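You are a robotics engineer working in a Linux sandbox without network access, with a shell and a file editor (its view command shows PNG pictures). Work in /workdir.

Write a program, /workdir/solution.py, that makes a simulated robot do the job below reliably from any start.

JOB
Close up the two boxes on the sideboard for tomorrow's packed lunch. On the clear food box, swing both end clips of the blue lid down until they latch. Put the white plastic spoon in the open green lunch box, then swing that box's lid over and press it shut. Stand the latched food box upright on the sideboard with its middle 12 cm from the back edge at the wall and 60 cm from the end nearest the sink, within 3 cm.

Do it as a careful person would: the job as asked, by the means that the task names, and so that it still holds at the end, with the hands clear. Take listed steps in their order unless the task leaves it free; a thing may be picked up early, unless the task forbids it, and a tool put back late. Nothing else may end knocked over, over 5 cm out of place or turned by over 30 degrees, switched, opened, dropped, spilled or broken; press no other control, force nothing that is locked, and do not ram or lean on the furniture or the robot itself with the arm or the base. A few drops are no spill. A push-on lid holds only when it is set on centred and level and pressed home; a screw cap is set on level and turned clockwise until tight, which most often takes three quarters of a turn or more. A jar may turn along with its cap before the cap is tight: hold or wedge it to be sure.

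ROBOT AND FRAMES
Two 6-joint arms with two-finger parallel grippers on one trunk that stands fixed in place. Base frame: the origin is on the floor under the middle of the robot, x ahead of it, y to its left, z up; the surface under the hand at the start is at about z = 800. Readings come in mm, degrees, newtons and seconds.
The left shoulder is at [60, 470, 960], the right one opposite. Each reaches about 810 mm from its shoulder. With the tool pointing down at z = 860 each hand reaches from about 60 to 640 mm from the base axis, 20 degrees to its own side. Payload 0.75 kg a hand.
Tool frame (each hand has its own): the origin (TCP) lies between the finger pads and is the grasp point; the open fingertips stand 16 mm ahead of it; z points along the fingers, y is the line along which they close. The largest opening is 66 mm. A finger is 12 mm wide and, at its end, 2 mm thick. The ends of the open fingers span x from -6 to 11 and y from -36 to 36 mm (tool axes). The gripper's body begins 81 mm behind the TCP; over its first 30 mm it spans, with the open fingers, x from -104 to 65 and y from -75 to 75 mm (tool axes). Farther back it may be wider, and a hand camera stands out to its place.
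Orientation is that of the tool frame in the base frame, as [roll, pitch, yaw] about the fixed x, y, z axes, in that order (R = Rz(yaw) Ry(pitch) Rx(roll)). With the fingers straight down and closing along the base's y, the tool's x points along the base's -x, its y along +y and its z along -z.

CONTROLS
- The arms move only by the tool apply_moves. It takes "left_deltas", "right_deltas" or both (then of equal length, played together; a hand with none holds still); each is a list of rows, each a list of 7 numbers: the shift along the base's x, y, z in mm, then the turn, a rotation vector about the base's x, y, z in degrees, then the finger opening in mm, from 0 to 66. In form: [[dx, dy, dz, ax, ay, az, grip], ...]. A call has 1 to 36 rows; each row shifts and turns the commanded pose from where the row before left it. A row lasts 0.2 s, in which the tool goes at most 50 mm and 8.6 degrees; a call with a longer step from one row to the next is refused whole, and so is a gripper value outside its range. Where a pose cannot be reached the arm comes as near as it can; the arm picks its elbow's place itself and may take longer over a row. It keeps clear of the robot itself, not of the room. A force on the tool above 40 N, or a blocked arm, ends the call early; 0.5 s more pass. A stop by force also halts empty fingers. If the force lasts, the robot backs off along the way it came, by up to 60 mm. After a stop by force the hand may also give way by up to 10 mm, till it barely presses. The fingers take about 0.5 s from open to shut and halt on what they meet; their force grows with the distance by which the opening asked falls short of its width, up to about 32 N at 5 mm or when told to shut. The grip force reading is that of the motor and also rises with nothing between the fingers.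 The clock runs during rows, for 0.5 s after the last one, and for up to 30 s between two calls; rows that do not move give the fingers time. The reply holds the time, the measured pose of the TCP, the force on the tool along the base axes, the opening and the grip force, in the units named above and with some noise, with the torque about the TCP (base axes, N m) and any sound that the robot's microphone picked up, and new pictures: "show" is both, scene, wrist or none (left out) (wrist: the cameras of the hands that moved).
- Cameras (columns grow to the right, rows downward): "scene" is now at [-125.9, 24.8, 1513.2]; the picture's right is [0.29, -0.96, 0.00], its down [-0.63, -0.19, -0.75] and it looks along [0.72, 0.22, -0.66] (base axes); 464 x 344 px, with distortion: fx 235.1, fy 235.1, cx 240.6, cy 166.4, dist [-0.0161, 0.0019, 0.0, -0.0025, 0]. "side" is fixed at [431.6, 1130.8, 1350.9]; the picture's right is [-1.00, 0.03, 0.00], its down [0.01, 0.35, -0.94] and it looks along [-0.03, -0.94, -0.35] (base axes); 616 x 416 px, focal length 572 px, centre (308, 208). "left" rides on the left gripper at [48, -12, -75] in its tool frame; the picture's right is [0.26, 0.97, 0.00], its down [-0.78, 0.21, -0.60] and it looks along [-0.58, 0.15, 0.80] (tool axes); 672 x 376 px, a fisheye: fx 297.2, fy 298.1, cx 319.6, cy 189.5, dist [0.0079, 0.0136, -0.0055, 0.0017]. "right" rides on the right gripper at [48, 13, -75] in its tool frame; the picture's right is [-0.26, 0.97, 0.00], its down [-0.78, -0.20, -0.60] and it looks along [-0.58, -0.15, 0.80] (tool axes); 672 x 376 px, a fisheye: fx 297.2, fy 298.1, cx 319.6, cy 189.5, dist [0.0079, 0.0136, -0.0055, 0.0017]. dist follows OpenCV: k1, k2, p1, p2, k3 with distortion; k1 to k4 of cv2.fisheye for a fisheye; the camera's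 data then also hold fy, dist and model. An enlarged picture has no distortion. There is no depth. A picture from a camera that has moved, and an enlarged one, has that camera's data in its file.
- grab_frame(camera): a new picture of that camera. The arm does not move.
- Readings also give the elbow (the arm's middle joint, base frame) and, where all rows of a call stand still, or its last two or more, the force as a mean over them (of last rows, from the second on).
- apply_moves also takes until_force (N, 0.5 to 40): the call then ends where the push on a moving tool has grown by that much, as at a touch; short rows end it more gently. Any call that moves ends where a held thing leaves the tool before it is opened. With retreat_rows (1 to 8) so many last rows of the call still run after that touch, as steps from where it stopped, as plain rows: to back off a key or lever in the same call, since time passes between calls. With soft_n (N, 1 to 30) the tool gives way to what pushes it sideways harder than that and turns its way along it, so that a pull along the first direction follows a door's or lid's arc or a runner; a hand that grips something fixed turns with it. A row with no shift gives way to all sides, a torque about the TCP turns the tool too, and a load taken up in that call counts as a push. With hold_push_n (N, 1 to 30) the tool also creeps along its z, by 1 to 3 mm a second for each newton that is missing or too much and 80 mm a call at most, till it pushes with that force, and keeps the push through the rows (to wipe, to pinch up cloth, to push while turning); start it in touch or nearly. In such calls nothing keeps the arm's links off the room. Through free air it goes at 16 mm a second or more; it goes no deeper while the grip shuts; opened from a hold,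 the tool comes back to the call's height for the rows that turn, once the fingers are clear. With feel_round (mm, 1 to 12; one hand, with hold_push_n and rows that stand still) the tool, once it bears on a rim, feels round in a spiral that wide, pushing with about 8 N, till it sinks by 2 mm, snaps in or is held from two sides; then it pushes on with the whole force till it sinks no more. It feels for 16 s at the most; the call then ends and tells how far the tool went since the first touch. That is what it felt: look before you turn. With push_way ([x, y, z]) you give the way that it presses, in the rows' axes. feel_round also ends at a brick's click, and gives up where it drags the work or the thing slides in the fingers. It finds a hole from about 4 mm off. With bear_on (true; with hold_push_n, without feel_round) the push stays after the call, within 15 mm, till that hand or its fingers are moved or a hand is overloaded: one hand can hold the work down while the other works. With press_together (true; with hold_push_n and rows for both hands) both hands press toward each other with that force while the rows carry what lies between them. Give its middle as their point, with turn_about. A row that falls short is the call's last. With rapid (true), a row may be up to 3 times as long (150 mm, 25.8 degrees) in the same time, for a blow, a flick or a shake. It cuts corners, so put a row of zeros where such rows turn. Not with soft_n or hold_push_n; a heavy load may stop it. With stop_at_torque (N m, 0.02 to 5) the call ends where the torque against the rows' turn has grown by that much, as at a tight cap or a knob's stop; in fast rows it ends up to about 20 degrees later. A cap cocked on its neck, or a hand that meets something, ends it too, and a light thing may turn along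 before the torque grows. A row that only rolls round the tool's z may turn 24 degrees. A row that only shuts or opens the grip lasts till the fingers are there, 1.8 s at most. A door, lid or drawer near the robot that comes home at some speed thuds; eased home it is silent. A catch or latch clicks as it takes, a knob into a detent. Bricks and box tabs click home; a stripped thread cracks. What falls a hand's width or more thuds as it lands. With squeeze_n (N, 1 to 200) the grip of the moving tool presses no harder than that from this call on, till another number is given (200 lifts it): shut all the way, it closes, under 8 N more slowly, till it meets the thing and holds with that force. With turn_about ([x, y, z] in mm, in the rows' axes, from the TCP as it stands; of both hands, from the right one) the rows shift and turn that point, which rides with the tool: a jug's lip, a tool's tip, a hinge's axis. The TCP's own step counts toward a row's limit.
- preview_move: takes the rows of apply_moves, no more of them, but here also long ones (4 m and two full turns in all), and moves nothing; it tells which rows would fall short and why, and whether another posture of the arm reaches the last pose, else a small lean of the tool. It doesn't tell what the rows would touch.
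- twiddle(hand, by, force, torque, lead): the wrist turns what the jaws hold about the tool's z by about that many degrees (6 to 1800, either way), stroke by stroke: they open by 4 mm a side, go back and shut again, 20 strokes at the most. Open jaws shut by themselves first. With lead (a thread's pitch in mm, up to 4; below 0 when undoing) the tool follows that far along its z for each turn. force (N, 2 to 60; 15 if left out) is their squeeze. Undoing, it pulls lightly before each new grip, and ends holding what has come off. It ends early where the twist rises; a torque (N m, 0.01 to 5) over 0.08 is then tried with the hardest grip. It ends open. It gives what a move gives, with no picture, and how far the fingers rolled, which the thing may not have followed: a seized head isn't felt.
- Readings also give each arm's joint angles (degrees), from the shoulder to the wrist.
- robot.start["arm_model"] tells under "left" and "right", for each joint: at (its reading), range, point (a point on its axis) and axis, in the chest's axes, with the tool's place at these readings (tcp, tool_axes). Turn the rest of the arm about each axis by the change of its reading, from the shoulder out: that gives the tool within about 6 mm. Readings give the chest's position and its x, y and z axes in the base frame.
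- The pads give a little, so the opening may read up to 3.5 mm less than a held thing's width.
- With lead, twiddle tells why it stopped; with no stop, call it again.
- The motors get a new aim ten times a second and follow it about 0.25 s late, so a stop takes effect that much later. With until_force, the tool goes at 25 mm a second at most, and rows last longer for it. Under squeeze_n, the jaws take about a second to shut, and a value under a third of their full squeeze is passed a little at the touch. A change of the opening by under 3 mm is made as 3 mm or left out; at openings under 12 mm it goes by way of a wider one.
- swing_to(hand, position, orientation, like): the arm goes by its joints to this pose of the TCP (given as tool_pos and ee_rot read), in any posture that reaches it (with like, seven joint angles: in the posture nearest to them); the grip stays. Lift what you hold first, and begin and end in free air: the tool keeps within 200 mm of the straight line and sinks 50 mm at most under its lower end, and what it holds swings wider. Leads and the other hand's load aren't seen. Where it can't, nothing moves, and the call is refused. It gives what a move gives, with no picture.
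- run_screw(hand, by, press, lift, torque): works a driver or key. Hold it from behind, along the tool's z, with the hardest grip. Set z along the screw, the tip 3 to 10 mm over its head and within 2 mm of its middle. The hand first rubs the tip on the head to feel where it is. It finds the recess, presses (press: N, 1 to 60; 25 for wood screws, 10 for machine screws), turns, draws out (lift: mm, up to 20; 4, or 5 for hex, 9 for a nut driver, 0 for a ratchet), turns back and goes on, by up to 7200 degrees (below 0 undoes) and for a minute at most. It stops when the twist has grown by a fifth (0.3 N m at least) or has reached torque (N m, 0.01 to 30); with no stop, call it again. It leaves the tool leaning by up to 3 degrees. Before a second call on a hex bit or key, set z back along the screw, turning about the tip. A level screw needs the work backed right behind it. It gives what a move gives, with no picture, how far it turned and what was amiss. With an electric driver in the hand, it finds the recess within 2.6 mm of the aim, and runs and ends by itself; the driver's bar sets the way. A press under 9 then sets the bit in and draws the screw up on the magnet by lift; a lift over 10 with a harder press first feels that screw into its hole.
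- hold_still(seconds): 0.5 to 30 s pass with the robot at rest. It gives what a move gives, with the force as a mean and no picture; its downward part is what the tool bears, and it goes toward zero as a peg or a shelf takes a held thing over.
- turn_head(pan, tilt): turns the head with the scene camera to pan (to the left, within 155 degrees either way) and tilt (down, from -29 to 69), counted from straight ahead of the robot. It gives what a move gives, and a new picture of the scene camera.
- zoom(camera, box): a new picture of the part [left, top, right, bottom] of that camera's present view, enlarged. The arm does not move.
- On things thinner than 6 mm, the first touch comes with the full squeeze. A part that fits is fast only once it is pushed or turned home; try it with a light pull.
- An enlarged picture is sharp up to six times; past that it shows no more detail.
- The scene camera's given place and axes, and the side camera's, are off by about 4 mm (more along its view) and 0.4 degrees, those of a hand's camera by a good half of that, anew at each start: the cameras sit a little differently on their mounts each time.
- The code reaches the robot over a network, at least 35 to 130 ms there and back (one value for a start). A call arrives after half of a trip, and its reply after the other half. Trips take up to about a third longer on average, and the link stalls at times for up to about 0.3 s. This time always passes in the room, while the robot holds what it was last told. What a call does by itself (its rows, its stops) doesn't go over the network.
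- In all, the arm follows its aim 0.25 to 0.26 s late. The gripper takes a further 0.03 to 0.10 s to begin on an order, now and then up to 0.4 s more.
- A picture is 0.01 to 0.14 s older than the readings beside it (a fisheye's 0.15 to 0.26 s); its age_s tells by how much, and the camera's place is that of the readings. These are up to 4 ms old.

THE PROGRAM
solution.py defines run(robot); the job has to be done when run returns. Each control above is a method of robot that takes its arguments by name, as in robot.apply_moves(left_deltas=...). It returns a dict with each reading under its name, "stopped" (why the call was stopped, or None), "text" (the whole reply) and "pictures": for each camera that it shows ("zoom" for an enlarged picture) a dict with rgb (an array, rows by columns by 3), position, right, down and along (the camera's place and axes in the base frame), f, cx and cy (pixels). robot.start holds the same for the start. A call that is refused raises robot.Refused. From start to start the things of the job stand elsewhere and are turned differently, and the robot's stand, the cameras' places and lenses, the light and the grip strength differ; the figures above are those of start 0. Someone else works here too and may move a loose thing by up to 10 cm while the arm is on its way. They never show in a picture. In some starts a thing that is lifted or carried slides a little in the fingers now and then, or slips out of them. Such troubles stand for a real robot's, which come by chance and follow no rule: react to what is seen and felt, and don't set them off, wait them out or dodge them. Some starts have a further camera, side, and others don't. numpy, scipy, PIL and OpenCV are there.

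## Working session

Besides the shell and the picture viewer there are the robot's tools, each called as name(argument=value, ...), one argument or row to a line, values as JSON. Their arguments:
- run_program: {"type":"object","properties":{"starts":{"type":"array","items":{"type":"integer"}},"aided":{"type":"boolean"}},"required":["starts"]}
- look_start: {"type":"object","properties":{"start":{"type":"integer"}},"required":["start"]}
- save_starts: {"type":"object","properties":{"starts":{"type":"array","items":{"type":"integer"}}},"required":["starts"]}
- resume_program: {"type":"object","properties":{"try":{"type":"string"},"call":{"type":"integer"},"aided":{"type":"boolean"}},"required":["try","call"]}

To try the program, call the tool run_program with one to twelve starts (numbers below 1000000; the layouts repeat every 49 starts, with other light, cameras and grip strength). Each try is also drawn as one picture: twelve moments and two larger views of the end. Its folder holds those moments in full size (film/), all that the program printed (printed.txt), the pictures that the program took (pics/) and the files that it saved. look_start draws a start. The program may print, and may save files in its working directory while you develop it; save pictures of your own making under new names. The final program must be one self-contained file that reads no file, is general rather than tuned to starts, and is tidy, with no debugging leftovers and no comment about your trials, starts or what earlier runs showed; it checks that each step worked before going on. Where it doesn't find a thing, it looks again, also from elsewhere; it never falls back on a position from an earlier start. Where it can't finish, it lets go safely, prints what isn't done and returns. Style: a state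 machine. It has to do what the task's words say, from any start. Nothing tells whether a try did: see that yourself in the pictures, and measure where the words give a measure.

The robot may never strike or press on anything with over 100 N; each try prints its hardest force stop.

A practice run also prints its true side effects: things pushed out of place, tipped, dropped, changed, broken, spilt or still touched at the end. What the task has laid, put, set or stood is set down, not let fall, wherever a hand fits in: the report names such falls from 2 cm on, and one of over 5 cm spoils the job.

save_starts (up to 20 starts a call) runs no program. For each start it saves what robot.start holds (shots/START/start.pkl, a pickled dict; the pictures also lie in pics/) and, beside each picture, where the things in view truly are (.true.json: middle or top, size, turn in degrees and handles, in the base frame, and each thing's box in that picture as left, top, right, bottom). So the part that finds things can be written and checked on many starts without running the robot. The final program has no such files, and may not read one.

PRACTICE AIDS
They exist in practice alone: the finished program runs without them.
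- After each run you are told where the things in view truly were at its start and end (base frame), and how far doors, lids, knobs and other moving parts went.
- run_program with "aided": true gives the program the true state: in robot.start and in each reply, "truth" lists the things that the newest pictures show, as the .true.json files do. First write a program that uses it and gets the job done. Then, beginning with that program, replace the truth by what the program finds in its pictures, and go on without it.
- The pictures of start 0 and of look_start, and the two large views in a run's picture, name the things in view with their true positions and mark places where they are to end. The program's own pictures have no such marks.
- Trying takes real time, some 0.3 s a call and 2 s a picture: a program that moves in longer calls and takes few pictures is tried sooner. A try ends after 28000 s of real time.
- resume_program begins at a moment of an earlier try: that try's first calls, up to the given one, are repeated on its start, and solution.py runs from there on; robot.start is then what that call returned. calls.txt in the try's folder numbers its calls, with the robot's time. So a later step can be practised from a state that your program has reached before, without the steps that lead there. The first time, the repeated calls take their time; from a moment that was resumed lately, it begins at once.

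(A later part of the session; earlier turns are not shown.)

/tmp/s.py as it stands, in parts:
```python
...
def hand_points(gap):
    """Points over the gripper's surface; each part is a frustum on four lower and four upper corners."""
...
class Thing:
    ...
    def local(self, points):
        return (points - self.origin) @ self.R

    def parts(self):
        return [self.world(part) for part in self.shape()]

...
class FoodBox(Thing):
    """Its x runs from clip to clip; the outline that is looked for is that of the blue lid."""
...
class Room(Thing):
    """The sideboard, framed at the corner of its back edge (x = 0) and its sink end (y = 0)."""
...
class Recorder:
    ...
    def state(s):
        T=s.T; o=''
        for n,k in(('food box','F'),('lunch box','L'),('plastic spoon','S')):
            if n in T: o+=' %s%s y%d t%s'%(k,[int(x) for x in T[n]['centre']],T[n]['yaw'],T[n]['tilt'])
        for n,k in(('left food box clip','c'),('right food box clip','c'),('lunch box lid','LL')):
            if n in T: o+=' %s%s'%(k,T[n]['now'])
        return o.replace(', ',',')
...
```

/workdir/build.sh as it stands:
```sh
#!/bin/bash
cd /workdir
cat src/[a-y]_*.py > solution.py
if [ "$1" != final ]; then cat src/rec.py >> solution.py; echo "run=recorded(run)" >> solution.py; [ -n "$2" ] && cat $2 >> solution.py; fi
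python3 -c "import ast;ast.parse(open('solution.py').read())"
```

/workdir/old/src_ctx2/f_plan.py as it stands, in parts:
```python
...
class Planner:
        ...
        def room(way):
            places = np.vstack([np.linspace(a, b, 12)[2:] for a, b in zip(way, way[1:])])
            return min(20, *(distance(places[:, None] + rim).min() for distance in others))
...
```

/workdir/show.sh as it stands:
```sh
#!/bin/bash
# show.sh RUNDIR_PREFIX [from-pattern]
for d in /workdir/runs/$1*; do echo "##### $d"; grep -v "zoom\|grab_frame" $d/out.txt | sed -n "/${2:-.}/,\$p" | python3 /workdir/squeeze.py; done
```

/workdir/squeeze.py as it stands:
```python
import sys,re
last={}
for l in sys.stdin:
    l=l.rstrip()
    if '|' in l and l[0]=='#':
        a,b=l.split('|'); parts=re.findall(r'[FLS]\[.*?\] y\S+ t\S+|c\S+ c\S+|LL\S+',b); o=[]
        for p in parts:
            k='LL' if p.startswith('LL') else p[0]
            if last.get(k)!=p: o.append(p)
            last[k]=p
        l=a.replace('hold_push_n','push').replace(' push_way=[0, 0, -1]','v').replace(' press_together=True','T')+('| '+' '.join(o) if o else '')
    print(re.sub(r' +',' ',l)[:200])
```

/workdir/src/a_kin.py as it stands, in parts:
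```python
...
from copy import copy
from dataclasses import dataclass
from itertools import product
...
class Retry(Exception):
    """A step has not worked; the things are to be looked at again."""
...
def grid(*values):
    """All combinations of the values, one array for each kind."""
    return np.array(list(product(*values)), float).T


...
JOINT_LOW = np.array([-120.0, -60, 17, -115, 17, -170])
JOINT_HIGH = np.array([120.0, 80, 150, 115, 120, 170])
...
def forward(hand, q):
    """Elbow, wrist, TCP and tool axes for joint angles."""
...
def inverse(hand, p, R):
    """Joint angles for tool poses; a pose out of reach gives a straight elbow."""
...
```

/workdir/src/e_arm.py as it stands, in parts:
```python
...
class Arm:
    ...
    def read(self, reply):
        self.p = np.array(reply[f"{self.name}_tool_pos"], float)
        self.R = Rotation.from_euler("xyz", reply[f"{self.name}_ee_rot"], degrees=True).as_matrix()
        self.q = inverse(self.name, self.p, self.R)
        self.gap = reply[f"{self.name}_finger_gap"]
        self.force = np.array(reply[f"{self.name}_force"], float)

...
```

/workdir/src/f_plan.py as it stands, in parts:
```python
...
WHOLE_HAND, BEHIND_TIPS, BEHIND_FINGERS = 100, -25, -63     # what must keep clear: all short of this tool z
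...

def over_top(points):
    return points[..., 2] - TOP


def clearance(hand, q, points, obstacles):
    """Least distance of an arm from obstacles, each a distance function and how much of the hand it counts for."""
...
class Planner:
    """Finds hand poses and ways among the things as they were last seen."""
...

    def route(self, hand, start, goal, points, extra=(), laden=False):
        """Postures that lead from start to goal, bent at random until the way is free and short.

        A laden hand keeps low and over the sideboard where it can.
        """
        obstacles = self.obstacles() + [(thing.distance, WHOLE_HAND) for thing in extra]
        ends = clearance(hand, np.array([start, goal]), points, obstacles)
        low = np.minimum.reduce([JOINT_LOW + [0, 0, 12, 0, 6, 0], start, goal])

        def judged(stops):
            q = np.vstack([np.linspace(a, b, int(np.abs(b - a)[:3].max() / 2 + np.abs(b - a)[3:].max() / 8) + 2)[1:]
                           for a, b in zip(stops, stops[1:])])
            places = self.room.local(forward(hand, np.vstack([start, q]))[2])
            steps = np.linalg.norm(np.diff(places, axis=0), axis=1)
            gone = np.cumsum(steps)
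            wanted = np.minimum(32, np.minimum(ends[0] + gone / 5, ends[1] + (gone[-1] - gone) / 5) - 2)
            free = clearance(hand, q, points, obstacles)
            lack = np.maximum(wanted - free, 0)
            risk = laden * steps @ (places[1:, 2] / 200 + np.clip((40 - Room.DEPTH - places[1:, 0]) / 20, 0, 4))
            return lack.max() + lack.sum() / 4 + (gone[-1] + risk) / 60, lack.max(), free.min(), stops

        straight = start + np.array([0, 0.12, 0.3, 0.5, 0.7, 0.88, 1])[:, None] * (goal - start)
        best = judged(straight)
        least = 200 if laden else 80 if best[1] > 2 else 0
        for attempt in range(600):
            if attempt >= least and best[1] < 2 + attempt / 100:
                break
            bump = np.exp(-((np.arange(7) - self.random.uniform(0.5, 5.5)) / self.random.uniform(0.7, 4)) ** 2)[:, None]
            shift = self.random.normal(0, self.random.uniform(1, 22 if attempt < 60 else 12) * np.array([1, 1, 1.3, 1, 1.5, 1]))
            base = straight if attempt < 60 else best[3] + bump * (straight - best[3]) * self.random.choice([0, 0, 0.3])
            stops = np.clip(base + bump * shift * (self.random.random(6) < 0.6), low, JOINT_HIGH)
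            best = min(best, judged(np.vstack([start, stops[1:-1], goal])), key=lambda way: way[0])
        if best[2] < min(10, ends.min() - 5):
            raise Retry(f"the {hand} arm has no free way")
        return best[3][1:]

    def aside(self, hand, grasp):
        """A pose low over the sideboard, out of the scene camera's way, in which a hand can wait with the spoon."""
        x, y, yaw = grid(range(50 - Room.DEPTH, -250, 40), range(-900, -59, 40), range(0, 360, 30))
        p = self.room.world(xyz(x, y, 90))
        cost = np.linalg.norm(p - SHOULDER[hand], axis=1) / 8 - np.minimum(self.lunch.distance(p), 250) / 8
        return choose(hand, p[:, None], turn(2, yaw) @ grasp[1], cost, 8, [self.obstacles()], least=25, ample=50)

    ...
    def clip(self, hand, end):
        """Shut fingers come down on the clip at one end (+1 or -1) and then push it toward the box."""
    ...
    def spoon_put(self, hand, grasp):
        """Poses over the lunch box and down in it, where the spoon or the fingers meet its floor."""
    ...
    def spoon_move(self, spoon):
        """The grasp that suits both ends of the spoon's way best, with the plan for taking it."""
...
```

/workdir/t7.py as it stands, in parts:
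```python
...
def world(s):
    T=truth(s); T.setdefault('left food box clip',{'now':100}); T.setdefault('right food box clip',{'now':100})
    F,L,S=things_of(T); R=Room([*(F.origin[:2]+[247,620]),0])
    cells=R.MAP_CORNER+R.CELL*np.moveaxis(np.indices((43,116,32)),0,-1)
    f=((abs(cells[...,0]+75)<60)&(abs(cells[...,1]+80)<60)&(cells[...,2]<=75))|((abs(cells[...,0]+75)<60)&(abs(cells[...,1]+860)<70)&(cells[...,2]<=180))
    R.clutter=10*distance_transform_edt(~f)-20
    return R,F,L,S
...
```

```bash
cd /workdir && python3 - <<'E'
import re
s=open('src/f_plan.py').read()
a=s.index('    def route(self'); b=s.index('    def aside(self')
new='''    def route(self, hand, start, goal, points, extra=(), laden=False):
        """Postures that lead from start to goal, bent at random until the way is free and short.

        A laden hand keeps low and over the sideboard where it can.
        """
        obstacles = self.obstacles() + [(thing.distance, WHOLE_HAND) for thing in extra]
        ends = clearance(hand, np.array([start, goal]), points, obstacles)
        low = np.minimum.reduce([JOINT_LOW + [0, 0, 12, 0, 6, 0], start, goal])
        straight = start + np.array([0, 0.12, 0.3, 0.5, 0.7, 0.88, 1])[:, None] * (goal - start)

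        def judged(stops):
            stops = np.vstack([start, np.clip(stops[1:-1], low, JOINT_HIGH), goal])
            q = np.vstack([np.linspace(a, b, int(np.linalg.norm((b - a) / [2, 2, 2.5, 5, 5, 10])) + 2)[1:]
                           for a, b in zip(stops, stops[1:])])
            places = self.room.local(forward(hand, np.vstack([start, q]))[2])
            steps = np.linalg.norm(np.diff(places, axis=0), axis=1)
            gone = np.cumsum(steps)
            wanted = np.minimum(32, np.minimum(ends[0] + gone / 5, ends[1] + (gone[-1] - gone) / 5) - 2)
            lack = np.maximum(wanted - clearance(hand, q, points, obstacles), 0)
            risk = laden * steps @ (places[1:, 2] / 200 + np.clip((40 - Room.DEPTH - places[1:, 0]) / 20, 0, 4))
            return Way(2 * lack.max() + lack.sum() / 4 + (gone[-1] + risk) / 60, lack.max(), stops)

        def bent(stops, most):
            bump = np.exp(-((np.arange(7) - self.random.uniform(0.5, 5.5)) / self.random.uniform(0.7, 4)) ** 2)[:, None]
            shift = self.random.normal(0, self.random.uniform(1, most) * np.array([1, 1, 1.3, 1, 1.5, 1]))
            return stops + bump * (shift * (self.random.random(6) < 0.6) + (straight - stops) * self.random.choice([0, 0, 0.3]))

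        best = judged(straight)
        for attempt in range(4):
            if best.lack < 2 + 3 * attempt and (attempt or not laden):
                break
            arches = [straight + np.sin(np.linspace(0, np.pi, 7))[:, None] ** 0.5 * [0, lean, bend, 0, wrist, 0]
                      for lean, bend, wrist in grid((-8, -20, -35), (-10, 10, 35), (-20, 0, 25)).T]
            way = min(map(judged, [bent(straight, 25) for _ in range(40)] if attempt % 2 else [straight, *arches]))
            for _ in range(150 if laden or way.lack > 2 else 40):
                way = min(way, judged(bent(way.stops, 12)))
            best = min(best, way)
        if best.lack > 0.7 * min(ends.min(), 25) + 4:
            raise Retry(f"the {hand} arm has no free way")
        return best.stops[1:]

'''
s=s[:a]+new+s[b:]
s=s.replace('''def over_top(points):''','''@dataclass(order=True)
class Way:
    """Postures for an arm to pass through, with their cost and by how much they fall short of the clearance wanted."""
    cost: float
    lack: float
    stops: np.ndarray = field(compare=False)


def over_top(points):''')
open('src/f_plan.py','w').write(s)
s=open('src/a_kin.py').read()
s=s.replace('from dataclasses import dataclass','from dataclasses import dataclass, field')
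open('src/a_kin.py','w').write(s)
E
./build.sh
cat > t23.py <<'E'
from t7 import *
import pickle,os
for s in map(int,sys.argv[1:]):
    R,F,L,S=world(s); F=FoodBox([*F.state[:3],0,0]); P=Planner(R,F,L); t0=time.time()
    fn=f'/tmp/pp{s}.pkl'
    if os.path.exists(fn): h,pk0,pk1,put0,g=pickle.load(open(fn,'rb'))
    else:
        pk,g=P.spoon_move(S); put=P.spoon_put(pk.hand,g); h=pk.hand; pk0,pk1,put0=pk.poses[0],pk.poses[1],put.poses[0]
        pickle.dump((h,pk0,pk1,put0,g),open(fn,'wb'))
    pts=np.vstack([hand_points(8),(np.vstack(S.parts())-pk1[0])@pk1[1]]); t1=time.time()
    q0,q1=inverse(h,*pk0),inverse(h,*put0)
    try: st=[q0,*P.route(h,q0,q1,pts,(),True)]
    except Retry as e: print(s,e,q0,q1,clearance(h,np.array([q0,q1]),pts,P.obstacles()),flush=True); continue
    q=np.vstack([np.linspace(a,b,20) for a,b in zip(st,st[1:])]); p=R.local(forward(h,q)[2]); t2=time.time()
    c=clearance(h,q,pts,P.obstacles())
    print('%2d %s len %4.0f zmax %3.0f edge %4.0f clear %3.0f (ends %2.0f %2.0f) elbow %2.0f  %.0fs'%(s,h[0],np.linalg.norm(np.diff(p,axis=0),axis=1).sum(),p[:,2].max(),p[:,0].min()+420,c.min(),c[0],c[-1],q[:,2].min(),t2-t1),flush=True)
E
(python3 t23.py 10 27 6 25 5 0 1 2 3 4 7 8 9 11 12 13 14 15 > a.txt 2>&1 &) ; python3 t23.py 16 17 18 19 20 21 22 24 26 29 30 31 32 33 35 36 37 38 39 > b.txt 2>&1; sleep 20; cat a.txt b.txt
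```

```text
10 l len  488 zmax 230 edge  111 clear  15 (ends 46 15) elbow 38  4s
27 l len  743 zmax 269 edge   29 clear  23 (ends 31 24) elbow 40  9s
 6 l len  537 zmax 261 edge   -6 clear   2 (ends  3 20) elbow 53  5s
25 l len  500 zmax 186 edge   26 clear  10 (ends 41 11) elbow 29  3s
 5 l len  744 zmax 212 edge   20 clear  17 (ends 26 17) elbow 34  9s
 0 l len  170 zmax  96 edge  117 clear  27 (ends 35 27) elbow 39  3s
 1 l len  201 zmax  98 edge   45 clear  25 (ends 54 25) elbow 39  2s
 2 l len  214 zmax  95 edge   49 clear  27 (ends 55 27) elbow 37  3s
 3 l len  579 zmax 214 edge   35 clear  18 (ends 21 18) elbow 32  4s
 4 l len  220 zmax 121 edge   85 clear  27 (ends 45 27) elbow 32  2s
 7 l len  274 zmax  96 edge  104 clear  27 (ends 55 27) elbow 32  4s
 8 l len  532 zmax 182 edge   -4 clear  27 (ends 31 28) elbow 46  5s
 9 l len  895 zmax 249 edge  -53 clear  22 (ends 27 22) elbow 48  10s
11 l len  201 zmax 104 edge   62 clear  28 (ends 43 28) elbow 39  3s
12 l len  421 zmax 119 edge   36 clear  19 (ends 49 19) elbow 31  4s
13 l len  284 zmax 130 edge   57 clear  25 (ends 35 25) elbow 25  3s
14 r len  291 zmax 132 edge   38 clear  23 (ends 40 23) elbow 38  3s
15 l len  613 zmax 239 edge   43 clear  21 (ends 23 21) elbow 45  6s
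16 l len  470 zmax 144 edge   20 clear  20 (ends 22 20) elbow 47  4s
17 l len  284 zmax 129 edge   67 clear  23 (ends 48 23) elbow 30  2s
18 l len  742 zmax 283 edge  -29 clear  20 (ends 20 27) elbow 39  5s
19 l len  378 zmax 130 edge   58 clear  15 (ends 15 24) elbow 48  4s
20 l len  400 zmax 168 edge   48 clear  15 (ends 47 15) elbow 36  4s
21 l len  573 zmax 207 edge   -7 clear  26 (ends 32 27) elbow 63  4s
22 l len  351 zmax 115 edge   29 clear  17 (ends 17 18) elbow 35  3s
24 l len  484 zmax 178 edge   76 clear  18 (ends 37 18) elbow 37  4s
26 l len  314 zmax 125 edge   39 clear  24 (ends 52 24) elbow 33  3s
29 l len  645 zmax 219 edge   82 clear  17 (ends 27 17) elbow 29  6s
30 l len  238 zmax 101 edge   53 clear  27 (ends 54 27) elbow 34  3s
31 l len  192 zmax  94 edge   47 clear  27 (ends 55 27) elbow 55  3s
32 l len  496 zmax 243 edge   16 clear  21 (ends 21 31) elbow 43  4s
33 l len  597 zmax 214 edge  -13 clear  19 (ends 19 27) elbow 45  4s
35 l len  265 zmax  96 edge   93 clear  27 (ends 54 27) elbow 35  3s
36 l len  272 zmax 129 edge  104 clear  25 (ends 44 25) elbow 46  3s
37 l len  251 zmax 125 edge   81 clear  22 (ends 22 25) elbow 40  3s
38 l len  481 zmax 131 edge   39 clear  19 (ends 19 26) elbow 46  2s
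39 l len  222 zmax  97 edge   95 clear  30 (ends 54 30) elbow 37  3s
```

run_program(
  starts=[123,133,129,127,106,108],
  aided=true,
)

```text
start 123: the program ran to its end; ended at 466 s after 224 calls; force stops 0; side effects: none; picture: runs/024_start123/film.png
truly, at the start (base frame, mm): left food box clip middle [550.0, -267.0, 863.0], turned to 100.0 degrees (shut 0.0, open 100.0); right food box clip middle [550.0, -72.0, 863.0], turned to 100.0 degrees (shut 0.0, open 100.0); plastic spoon middle [415.0, 82.0, 806.0], turned -96.0 degrees; lunch box middle [614.0, 158.0, 821.0], turned 64.0 degrees; lunch box lid middle [513.0, 207.0, 910.0], turned to 105.0 degrees (shut 0.0, open 105.0); food box middle [550.0, -170.0, 830.0], turned 90.0 degrees; sideboard top top [588.0, -250.0, 800.0], turned -90.0 degrees; lid middle [550.0, -170.0, 859.0], turned 90.0 degrees
truly, at the end (base frame, mm): left food box clip middle [466.0, -259.0, 852.0], turned to 0.0 degrees (shut 0.0, open 100.0); plastic spoon middle [622.0, 151.0, 810.0], turned 42.0 degrees; lunch box middle [613.0, 160.0, 822.0], turned 65.0 degrees; lunch box lid middle [512.0, 208.0, 910.0], turned to 105.0 degrees (shut 0.0, open 105.0); food box middle [491.0, -177.0, 830.0], turned 73.0 degrees; sideboard top top [588.0, -250.0, 800.0], turned -90.0 degrees; kettle switch middle [401.0, 853.0, 948.0], turned to 0.0 degrees (shut 0.0, open 14.0); lid middle [491.0, -177.0, 859.0], turned 73.0 degrees
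truly, parts that move: left food box clip turns from 0 (shut) to 100 (open) degrees: 100 at the start, -0 to 100 on the way, 0 at the end; right food box clip turns from 0 (shut) to 100 (open) degrees: 100 at the start, 0 to 100 on the way, 0 at the end; lunch box lid turns from 0 (shut) to 105 (open) degrees: 105 at the start, 105 to 105 on the way, 105 at the end; kettle switch turns from 0 (shut) to 14 (open) degrees: 0 at the start, 0 to 0 on the way, 0 at the end; top sideboard drawer slides from 0 (shut) to 308 (open) mm: 0 at the start, 0 to 0 on the way, 0 at the end; left sideboard door turns from 0 (shut) to 108 (open) degrees: 0 at the start, 0 to 0 on the way, 0 at the end

start 133: the program ran to its end; ended at 222 s after 113 calls; force stops 0; side effects: none; picture: runs/024_start133/film.png
truly, at the start (base frame, mm): left food box clip middle [500.0, -217.0, 863.0], turned to 100.0 degrees (shut 0.0, open 100.0); right food box clip middle [500.0, -23.0, 863.0], turned to 100.0 degrees (shut 0.0, open 100.0); plastic spoon middle [420.0, 318.0, 806.0], turned -65.0 degrees; lunch box middle [575.0, 127.0, 821.0], turned -91.0 degrees; lunch box lid middle [687.0, 125.0, 910.0], turned to 105.0 degrees (shut 0.0, open 105.0); food box middle [500.0, -120.0, 830.0], turned 90.0 degrees; sideboard top top [538.0, -200.0, 800.0], turned -90.0 degrees; lid middle [500.0, -120.0, 859.0], turned 90.0 degrees; fragrant rice box middle [648.0, -360.0, 885.0], turned -90.0 degrees
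truly, at the end (base frame, mm): left food box clip middle [626.0, -180.0, 852.0], turned to 0.0 degrees (shut 0.0, open 100.0); right food box clip middle [618.0, -10.0, 852.0], turned to 0.0 degrees (shut 0.0, open 100.0); plastic spoon middle [576.0, 127.0, 810.0], turned 88.0 degrees; lunch box middle [569.0, 126.0, 821.0], turned -90.0 degrees; lunch box lid middle [567.0, 126.0, 867.0], turned to -0.0 degrees (shut 0.0, open 105.0); food box middle [622.0, -95.0, 830.0], turned 93.0 degrees; sideboard top top [538.0, -200.0, 800.0], turned -90.0 degrees; lid middle [648.0, -500.0, 907.0], turned -95.0 degrees; napkin middle [499.0, -721.0, 801.0], its own corners [[347.0, -581.0, 801.0], [359.0, -862.0, 802.0], [642.0, -856.0, 801.0], [631.0, -574.0, 801.0]], 100% lying open; fragrant rice box middle [648.0, -360.0, 885.0], turned -90.0 degrees; tea tin middle [648.0, -500.0, 856.0], turned -95.0 degrees; kettle switch middle [351.0, 903.0, 948.0], turned to 0.0 degrees (shut 0.0, open 14.0)
truly, parts that move: left food box clip turns from 0 (shut) to 100 (open) degrees: 100 at the start, 0 to 100 on the way, 0 at the end; right food box clip turns from 0 (shut) to 100 (open) degrees: 100 at the start, -0 to 100 on the way, 0 at the end; lunch box lid turns from 0 (shut) to 105 (open) degrees: 105 at the start, -0 to 105 on the way, -0 at the end; kettle switch turns from 0 (shut) to 14 (open) degrees: 0 at the start, 0 to 0 on the way, 0 at the end; top sideboard drawer slides from 0 (shut) to 308 (open) mm: 0 at the start, 0 to 0 on the way, 0 at the end; dial turns from 0 (shut) to 355 (open) degrees: 0 at the start, 0 to 0 on the way, 0 at the end; middle sideboard drawer slides from 0 (shut) to 308 (open) mm: 0 at the start, 0 to 0 on the way, 0 at the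 end; left sideboard door turns from 0 (shut) to 108 (open) degrees: 0 at the start, 0 to 0 on the way, 0 at the end

start 129: the program ran to its end; ended at 234 s after 117 calls; force stops 0; side effects: none; picture: runs/024_start129/film.png
truly, at the start (base frame, mm): left food box clip middle [450.0, -167.0, 863.0], turned to 100.0 degrees (shut 0.0, open 100.0); right food box clip middle [450.0, 27.0, 863.0], turned to 100.0 degrees (shut 0.0, open 100.0); plastic spoon middle [320.0, 197.0, 806.0], turned -71.0 degrees; lunch box middle [511.0, 189.0, 821.0], turned -102.0 degrees; lunch box lid middle [620.0, 166.0, 910.0], turned to 105.0 degrees (shut 0.0, open 105.0); food box middle [450.0, -70.0, 830.0], turned 90.0 degrees; sideboard top top [488.0, -150.0, 800.0], turned -90.0 degrees; lid middle [450.0, -70.0, 859.0], turned 90.0 degrees; fragrant rice box middle [598.0, -310.0, 885.0], turned -90.0 degrees
truly, at the end (base frame, mm): left food box clip middle [573.0, -128.0, 852.0], turned to 0.0 degrees (shut 0.0, open 100.0); right food box clip middle [569.0, 42.0, 852.0], turned to 0.0 degrees (shut 0.0, open 100.0); plastic spoon middle [507.0, 191.0, 810.0], turned 98.0 degrees; lunch box middle [505.0, 188.0, 822.0], turned -102.0 degrees; lunch box lid middle [503.0, 189.0, 867.0], turned to -0.0 degrees (shut 0.0, open 105.0); food box middle [571.0, -43.0, 830.0], turned 91.0 degrees; sideboard top top [488.0, -150.0, 800.0], turned -90.0 degrees; lid middle [598.0, -450.0, 907.0], turned -95.0 degrees; napkin middle [449.0, -671.0, 801.0], its own corners [[297.0, -531.0, 801.0], [309.0, -812.0, 802.0], [592.0, -806.0, 801.0], [581.0, -524.0, 801.0]], 100% lying open; tea tin middle [598.0, -450.0, 856.0], turned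 -95.0 degrees; cereal bowl middle [600.0, 470.0, 834.0], turned 90.0 degrees; fragrant rice box middle [598.0, -310.0, 885.0], turned -90.0 degrees; dial middle [640.0, -570.0, 848.0], turned to 0.0 degrees (shut 0.0, open 355.0)
truly, parts that move: left food box clip turns from 0 (shut) to 100 (open) degrees: 100 at the start, -0 to 100 on the way, 0 at the end; right food box clip turns from 0 (shut) to 100 (open) degrees: 100 at the start, -0 to 100 on the way, 0 at the end; lunch box lid turns from 0 (shut) to 105 (open) degrees: 105 at the start, -0 to 105 on the way, -0 at the end; dial turns from 0 (shut) to 355 (open) degrees: 0 at the start, 0 to 0 on the way, 0 at the end; top sideboard drawer slides from 0 (shut) to 308 (open) mm: 0 at the start, 0 to 0 on the way, 0 at the end; left sideboard door turns from 0 (shut) to 108 (open) degrees: 0 at the start, 0 to 0 on the way, 0 at the end

start 127: the program ran to its end; ended at 143 s after 63 calls; force stops 0; side effects: spoon is still touched; picture: runs/024_start127/film.png
truly, at the start (base frame, mm): left food box clip middle [500.0, -267.0, 863.0], turned to 100.0 degrees (shut 0.0, open 100.0); right food box clip middle [500.0, -72.0, 863.0], turned to 100.0 degrees (shut 0.0, open 100.0); plastic spoon middle [428.0, 16.0, 806.0], turned -121.0 degrees; lunch box middle [607.0, 131.0, 821.0], turned 88.0 degrees; lunch box lid middle [495.0, 135.0, 910.0], turned to 105.0 degrees (shut 0.0, open 105.0); food box middle [500.0, -170.0, 830.0], turned 90.0 degrees; sideboard top top [538.0, -250.0, 800.0], turned -90.0 degrees; lid middle [500.0, -170.0, 859.0], turned 90.0 degrees
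truly, at the end (base frame, mm): left food box clip middle [418.0, -261.0, 852.0], turned to 0.0 degrees (shut 0.0, open 100.0); right food box clip middle [460.0, -96.0, 852.0], turned to 0.0 degrees (shut 0.0, open 100.0); plastic spoon middle [582.0, -6.0, 1081.0], turned 168.0 degrees; lunch box middle [618.0, 143.0, 822.0], turned 86.0 degrees; lunch box lid middle [506.0, 152.0, 910.0], turned to 105.0 degrees (shut 0.0, open 105.0); food box middle [439.0, -178.0, 830.0], turned 76.0 degrees; sideboard top top [538.0, -250.0, 800.0], turned -90.0 degrees; lid middle [439.0, -178.0, 859.0], turned 76.0 degrees; lid middle [648.0, -550.0, 907.0], turned -95.0 degrees; fragrant rice box middle [648.0, -410.0, 885.0], turned -90.0 degrees; tea tin middle [648.0, -550.0, 856.0], turned -95.0 degrees; napkin middle [500.0, -771.0, 801.0], its own corners [[347.0, -631.0, 801.0], [359.0, -912.0, 802.0], [643.0, -905.0, 801.0], [631.0, -624.0, 801.0]], 100% lying open
truly, parts that move: left food box clip turns from 0 (shut) to 100 (open) degrees: 100 at the start, -0 to 100 on the way, 0 at the end; right food box clip turns from 0 (shut) to 100 (open) degrees: 100 at the start, -0 to 100 on the way, 0 at the end; lunch box lid turns from 0 (shut) to 105 (open) degrees: 105 at the start, 103.6 to 105 on the way, 105 at the end; kettle switch turns from 0 (shut) to 14 (open) degrees: 0 at the start, 0 to 0 on the way, 0 at the end; top sideboard drawer slides from 0 (shut) to 308 (open) mm: 0 at the start, 0 to 0 on the way, 0 at the end; dial turns from 0 (shut) to 355 (open) degrees: 0 at the start, 0 to 0 on the way, 0 at the end; left sideboard door turns from 0 (shut) to 108 (open) degrees: 0 at the start, 0 to 0 on the way, 0 at the end

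start 106: the program ran to its end; ended at 256 s after 113 calls; force stops 0; side effects: none; picture: runs/024_start106/film.png
truly, at the start (base frame, mm): left food box clip middle [500.0, -267.0, 863.0], turned to 100.0 degrees (shut 0.0, open 100.0); right food box clip middle [500.0, -73.0, 863.0], turned to 100.0 degrees (shut 0.0, open 100.0); plastic spoon middle [379.0, 213.0, 806.0], turned 48.0 degrees; lunch box middle [540.0, 110.0, 821.0], turned 90.0 degrees; lunch box lid middle [428.0, 110.0, 910.0], turned to 105.0 degrees (shut 0.0, open 105.0); food box middle [500.0, -170.0, 830.0], turned 90.0 degrees; lid middle [500.0, -170.0, 859.0], turned 90.0 degrees
truly, at the end (base frame, mm): left food box clip middle [605.0, -240.0, 852.0], turned to 0.0 degrees (shut 0.0, open 100.0); right food box clip middle [633.0, -72.0, 852.0], turned to 0.0 degrees (shut 0.0, open 100.0); plastic spoon middle [543.0, 108.0, 810.0], turned 106.0 degrees; lunch box middle [541.0, 108.0, 822.0], turned 90.0 degrees; lunch box lid middle [544.0, 108.0, 867.0], turned to -0.0 degrees (shut 0.0, open 105.0); food box middle [619.0, -156.0, 830.0], turned 80.0 degrees; sideboard top top [538.0, -250.0, 800.0], turned -90.0 degrees; kettle switch middle [351.0, 853.0, 948.0], turned to 0.0 degrees (shut 0.0, open 14.0); lid middle [648.0, -550.0, 907.0], turned -95.0 degrees; fragrant rice box middle [648.0, -410.0, 885.0], turned -90.0 degrees; tea tin middle [648.0, -550.0, 856.0], turned -95.0 degrees
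truly, parts that move: left food box clip turns from 0 (shut) to 100 (open) degrees: 100 at the start, -0 to 100 on the way, 0 at the end; right food box clip turns from 0 (shut) to 100 (open) degrees: 100 at the start, 0 to 100 on the way, 0 at the end; lunch box lid turns from 0 (shut) to 105 (open) degrees: 105 at the start, -0 to 105 on the way, -0 at the end; kettle switch turns from 0 (shut) to 14 (open) degrees: 0 at the start, 0 to 0 on the way, 0 at the end; top sideboard drawer slides from 0 (shut) to 308 (open) mm: 0 at the start, 0 to 0 on the way, 0 at the end; dial turns from 0 (shut) to 355 (open) degrees: 0 at the start, 0 to 0 on the way, 0 at the end; left sideboard door turns from 0 (shut) to 108 (open) degrees: 0 at the start, 0 to 0 on the way, 0 at the end

start 108: the program ran to its end; ended at 238 s after 107 calls; force stops 0; side effects: none; picture: runs/024_start108/film.png
truly, at the start (base frame, mm): left food box clip middle [450.0, -267.0, 863.0], turned to 100.0 degrees (shut 0.0, open 100.0); right food box clip middle [450.0, -73.0, 863.0], turned to 100.0 degrees (shut 0.0, open 100.0); plastic spoon middle [434.0, 212.0, 806.0], turned 18.0 degrees; lunch box middle [566.0, 37.0, 821.0], turned 5.0 degrees; lunch box lid middle [557.0, 148.0, 910.0], turned to 105.0 degrees (shut 0.0, open 105.0); food box middle [450.0, -170.0, 830.0], turned 90.0 degrees; napkin middle [449.0, -771.0, 801.0], its own corners [[297.0, -631.0, 801.0], [309.0, -912.0, 802.0], [592.0, -906.0, 801.0], [581.0, -624.0, 801.0]], 100% lying open; lid middle [450.0, -170.0, 859.0], turned 90.0 degrees; lid middle [598.0, -550.0, 907.0], turned -95.0 degrees; dial middle [640.0, -670.0, 848.0], turned to 0.0 degrees (shut 0.0, open 355.0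); tea tin middle [598.0, -550.0, 856.0], turned -95.0 degrees; kitchen timer middle [640.0, -670.0, 817.0], turned 90.0 degrees
truly, at the end (base frame, mm): left food box clip middle [551.0, -221.0, 852.0], turned to 0.0 degrees (shut 0.0, open 100.0); right food box clip middle [597.0, -57.0, 852.0], turned to 0.0 degrees (shut 0.0, open 100.0); plastic spoon middle [560.0, 34.0, 810.0], turned -14.0 degrees; lunch box middle [565.0, 44.0, 822.0], turned 5.0 degrees; lunch box lid middle [565.0, 41.0, 867.0], turned to -0.0 degrees (shut 0.0, open 105.0); food box middle [574.0, -139.0, 830.0], turned 74.0 degrees; sideboard top top [488.0, -250.0, 800.0], turned -90.0 degrees; lid middle [598.0, -550.0, 907.0], turned -95.0 degrees; fragrant rice box middle [598.0, -410.0, 885.0], turned -90.0 degrees; kettle switch middle [301.0, 853.0, 948.0], turned to 0.0 degrees (shut 0.0, open 14.0); tea tin middle [598.0, -550.0, 856.0], turned -95.0 degrees; cereal bowl middle [600.0, 370.0, 834.0], turned 90.0 degrees; napkin middle [449.0, -771.0, 801.0], its own corners [[297.0, -631.0, 801.0], [309.0, -912.0, 802.0], [592.0, -906.0, 801.0], [581.0, -624.0, 801.0]], 100% lying open; kettle middle [398.0, 877.0, 1024.0], turned -90.0 degrees
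truly, parts that move: left food box clip turns from 0 (shut) to 100 (open) degrees: 100 at the start, -0 to 100 on the way, 0 at the end; right food box clip turns from 0 (shut) to 100 (open) degrees: 100 at the start, -0 to 100 on the way, 0 at the end; lunch box lid turns from 0 (shut) to 105 (open) degrees: 105 at the start, -0 to 105 on the way, -0 at the end; dial turns from 0 (shut) to 355 (open) degrees: 0 at the start, 0 to 0 on the way, 0 at the end; kettle switch turns from 0 (shut) to 14 (open) degrees: 0 at the start, 0 to 0 on the way, 0 at the end; top sideboard drawer slides from 0 (shut) to 308 (open) mm: 0 at the start, 0 to 0 on the way, 0 at the end; left sideboard door turns from 0 (shut) to 108 (open) degrees: 0 at the start, 0 to 0 on the way, 0 at the end
```

```bash
cd /workdir && python3 brief.py 024 | cut -c1-2500
```

```text
024_start106 S LATCH [make room food box [-60. -80. 0.]] LATCH [make room food box [0. 0. 0.]] <#36 click> <#38 click> LATCH TAKE [Looking again: the spoon is not where it was.] TAKE LAY SWING [make room lunch box [0. 0. 0.]] SWING PRESS <#95p12 click> PRESS return_lunch_box [off home [-1.2 1.4 0. ] 0] STAND [off [184.3 79.9 0. ]] STAND [off [5.3 5.8 0. ]] [The job is done.]
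      F[500,-170,830] y90 t0 L[540,110,821] y90 t0 S[379,213,806] y48 t0 c100.0 c100.0 LL105.0 
      F[619,-156,830] y80 t0 L[541,108,822] y90 t0 S[543,108,810] y106 t0 c0.0 c0.0 LL-0.0
024_start108 S LATCH [make room food box [0. 0. 0.]] <#26 click> <#29 click> LATCH TAKE LAY SWING [make room lunch box [0. 0. 0.]] SWING PRESS <#78p12 click> PRESS return_lunch_box [off home [-18.3 -22. 0. ] 0] return_lunch_box [off home [ 1.3 -6.6 0. ] 0] STAND [off [126.1 -10.8 0. ]] STAND [off [-0.6 -8.9 0. ]] [The job is done.]
      F[450,-170,830] y90 t0 L[566,37,821] y5 t0 S[434,212,806] y18 t0 c100.0 c100.0 LL105.0 
      F[574,-139,830] y74 t0 L[565,44,822] y5 t0 S[560,34,810] y-14 t0 c0.0 c0.0 LL-0.0
024_start123 S LATCH [make room food box [-60. 0. 0.]] LATCH [make room food box [0. 0. 0.]] <#36 click, click> LATCH TAKE LAY TAKE [Looking again: the spoon is not to be seen.] TAKE [Looking again: the spoon is not where it was.] TAKE [Looking again: the spoon is not to be seen.] TAKE [Looking again: the spoon is not to be seen.] TAKE [Looking again: the spoon is not to be seen.] TAKE [Looking again: the spoon is not where it was.] TAKE [Looking again: the spoon is not where it was.] TAKE [Looking again: the spoon is not to be seen.] [Not done: putting the spoon in the lunch box; shutting the lunch box; standing the food box in its place.]
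      F[550,-170,830] y90 t0 L[614,158,821] y64 t0 S[415,82,806] y-96 t0 c100.0 c100.0 LL105.0 
      F[491,-177,830] y73 t0 L[613,160,822] y65 t0 S[622,151,810] y42 t0 c0.0 c0.0 LL105.0
024_start127 S LATCH [make room food box [-60. -40. 0.]] LATCH [make room food box [0. 0. 0.]] <#37 click> <#41 click> <#42 the left wrist leant on something, up to 5 N> LATCH TAKE LAY <#60 left hand out of reach, approached as far as the arm can: row 16 (row 16: the arm is stret> [Looking again: an arm was stopped on its way.] LAY <#61 left hand out of reach, approached as far as the arm can: row 1 (row 1: the arm is stretch> [Looking again: an arm was stopped on its way.] LAY <#62 left hand out of reach, approached as far as the arm can: row 1 (row 1: the arm is stretch> [Looking again: an arm was stopped on its way.] LAY <#63 left hand out of reach, approached as far as the arm can: row 2 (row 2: the arm is stretch> [Looking again: an arm was stopped on its way.] LAY [Looking again: the left arm has no free way.] LAY [Looking again: the left arm has no free way.] LAY [Looking again: the left arm has no free way.] LAY [Looking again: the left arm has no free way.] LAY [Looking again: the left arm has no free way.] [Not done: putting the spoon in the lunch box; shutting the lunch box; standing the food box in its place.]
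      F[500,-170,830] y90 t0 L[607,131,821] y88 t0 S[428,16,806] y-121 t0 c100.0 c100.0 LL105.0 
      F[439,-178,830] y76 t0 L[618,143,822] y86 t0 S[582,-7,1079] y168 t40 c0.0 c0.0 LL105.0
024_start129 S LATCH [make room food box [0. 0. 0.]] <#21 click> <#22 click> LATCH TAKE LAY SWING [make room lunch box [-120. -40. 0.]] SWING [make room lunch box [0. 0. 0.]] SWING PRESS <#87p12 click> PRESS return_lunch_box [off home [121.8 34.8 0. ] -1] return_lunch_box [off home [5. 0.4 0. ] 0] STAND [off [133.4 16.2 0. ]] STAND [off [ 1.2 -9.7 0. ]] [The job is done.]
      F[450,-70,830] y90 t0 L[511,189,821] y-102 t0 S[320,197,806] y-71 t0 c100.0 c100.0 LL105.0 
      F[571,-43,830] y91 t0 L[505,188,822] y-102 t0 S[507,191,810] y98 t0 c0.0 c0.0 LL-0.0
024_start133 S LATCH [make room food box [0. 0. 0.]] <#21 click> <#22 click> LATCH TAKE LAY SWING [make room lunch box [-120. 40. 0.]] SWING [make room lunch box [0. 0. 0.]] SWING PRESS <#83p12 click> PRESS return_lunch_box [off home [122.2 -41. 0. ] 0] return_lunch_box [off home [6. 0.5 0. ] -1] STAND [off [133.1 27.2 0. ]] STAND [off [1.6 0.7 0. ]] [The job is done.]
      F[500,-120,830] y90 t0 L[575,127,821] y-91 t0 S[420,318,806] y-65 t0 c100.0 c100.0 LL105.0 
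      F[622,-95,830] y93 t0 L[569,126,821] y-90 t0 S[576,127,810] y88 t0 c0.0 c0.0 LL-0.0
```

```bash
cd /workdir && ./show.sh 024_start127 "== latch" 2>/dev/null | sed -n '20,200p' | cut -c1-330
```

```text
align left food box [-2.6 6.9 7.4 -2. -0.2 -0.5] 0.98 0.66 [-49. 56. 43. -34. 48. 51.]
align right food box [-5.1 2.3 0.9 1.8 -0.7 -1. ] 0.98 0.80 [ -4. 31. 101. 62. 72. -128.]
#25 t50 l5 [432,-94,906] F[-11,15,2] g0 r5 [441,-322,912] F[2,-1,-7] g0 
align left food box [-2.7 7.6 7.3 -1.8 -0.2 -0.3] 0.98 0.52 [-50. 60. 43. -32. 44. 50.]
align right food box [-6.7 2.4 -0.4 1.8 -0.5 -0.5] 0.98 0.43 [ 2. 28. 97. 48. 67. -116.]
#28 t52 l6 [433,-99,873] F[-17,20,2] g0 r6 [441,-321,880] F[0,0,4] g0 | F[442,-210,830] y91 t0 c92.0 c87.6
#29 t54 r4 [442,-321,881] F[-14,-1,1] g0 | c89.9 c87.5
#30 t56 l6 [433,-98,843] F[6,-4,6] g0 r6 [444,-320,853] F[1,-2,5] g0 | F[442,-211,830] y91 t0 c26.8 c43.0
#31 t57 r4 [443,-320,849] F[4,-2,4] g0 | c23.5 c43.0
#32 t59 l5 [434,-107,839] F[-20,25,2] g0 r5 [442,-311,849] F[1,-3,5] g0 | F[443,-209,832] y91 t1 c10.7 c25.0
#33 t60 r4 [440,-307,848] F[-8,-3,-2] g0 | F[441,-204,832] y91 t1 c10.5 c10.7
#34 t62 r4 [439,-304,848] F[-1,-4,-2] g0 | F[441,-203,832] y90 t1 c9.4 c10.0
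#35 t63 r4 [438,-300,848] F[2,-9,-1] g0 | F[442,-200,832] y89 t1 c8.3 c9.3
#36 t64 r4 [435,-297,847] F[-5,-12,-1] g0 | F[442,-197,831] y87 t1 c7.0 c8.6
#37 t66 r4 [433,-292,846] F[-1,-13,-2] g0 | F[442,-195,831] y85 t1 c-0.0 c8.3
 ! heard: click
#38 t67 r4 [430,-288,846] F[4,-16,-2] g0 | F[443,-192,831] y83 t1 c-0.0 c7.7
#39 t69 r4 [428,-284,845] F[3,-18,-3] g0 | F[444,-188,831] y81 t0 c-0.0 c7.1
#40 t70 r4 [425,-280,845] F[3,-19,0] g0 | F[444,-184,830] y78 t0 c-0.0 c6.7
#41 t72 r4 [420,-273,845] F[0,-18,0] g0 | F[444,-179,830] y75 t0 c-0.0 c-0.0
 ! heard: click
#42 t74 l8 [458,-66,824] F[20,-22,-8] g0 r8 [420,-297,843] F[9,2,-8] g0 | F[439,-178,830] y76 t0 L[618,143,822] y85 t0 c0.0 c0.0 LL103.6
 ! the left wrist leant on something, up to 5 N
#43 t76 l8 [436,-90,906] F[-1,1,-8] g0 r8 [446,-329,915] F[-3,1,-8] g0 | L[618,143,822] y86 t0 LL105.0
== latch_clips
#44 t88 l31 [268,469,1060] F[10,-2,8] g0 r31 [271,-482,1048] F[10,0,4] g0 
seen scene food box [ 431.3 -174.2 75.7 0. 1. ] 0.98 1.00
seen scene lunch box [611.6 144. 85.3 104.4] 0.98 1.00
== take_spoon
#48 turn_head {'pan': 32, 'tilt': 38}
seen scene spoon [418.9 18.3 238.8] 0.93 1.00
#51 t102 l29 [379,-28,850] F[-8,16,2] g28 
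align left spoon [-11.4 3.7 -1.3 0.1 0.9 -0.3] 0.95 0.30 [ -62. 72. 20. 13. 88. -122.]
#53 t104 l6 [415,8,863] F[20,-31,-1] g28 
align left spoon [-11.4 4.5 -1.3 0.1 1. -1.6] 0.94 0.65 [ -57. 64. 32. 14. 82. -119.]
#55 t106 l5 [425,12,841] F[3,-5,5] g28 
#56 t108 l7 [426,13,831] F[-17,26,0] g28 
#57 t110 l5 [426,11,819] F[-8,12,5] g28 
#58 t111 l3 [426,11,818] F[-17,26,2] g7 
#59 t113 l7 [412,6,863] F[-1,3,-8] g7 | S[414,11,851] y-121 t1
== lay_spoon
#60 t121 l36 [570,-10,1046] F[-1,1,1] g7 | S[581,-12,1040] y158 t37
 ! left hand out of reach, approached as far as the arm can: row 16 (row 16: the arm is stretched; short by 9.0 mm and 3.0 degrees)
Looking again: an arm was stopped on its way.
== lay_spoon
#61 t126 l34 [576,-8,1040] F[12,-14,0] g7 | S[587,-9,1035] y161 t37
 ! left hand out of reach, approached as far as the arm can: row 1 (row 1: the arm is stretched; short by 20.0 mm and 4.0 degrees)
Looking again: an arm was stopped on its way.
== lay_spoon
#62 t132 l33 [564,-8,1062] F[-2,4,-5] g7 | S[575,-11,1056] y163 t37
 ! left hand out of reach, approached as far as the arm can: row 1 (row 1: the arm is stretched; short by 10.0 mm and 1.0 degrees)
Looking again: an arm was stopped on its way.
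== lay_spoon
#63 t143 l30 [570,-4,1085] F[-3,3,-4] g7 | S[582,-7,1079] y168 t40
 ! left hand out of reach, approached as far as the arm can: row 2 (row 2: the arm is stretched; short by 24.0 mm and 4.0 degrees)
Looking again: an arm was stopped on its way.
== lay_spoon
Looking again: the left arm has no free way.
== lay_spoon
Looking again: the left arm has no free way.
== lay_spoon
Looking again: the left arm has no free way.
== lay_spoon
Looking again: the left arm has no free way.
== lay_spoon
Looking again: the left arm has no free way.
Not done: putting the spoon in the lunch box; shutting the lunch box; standing the food box in its place.
```

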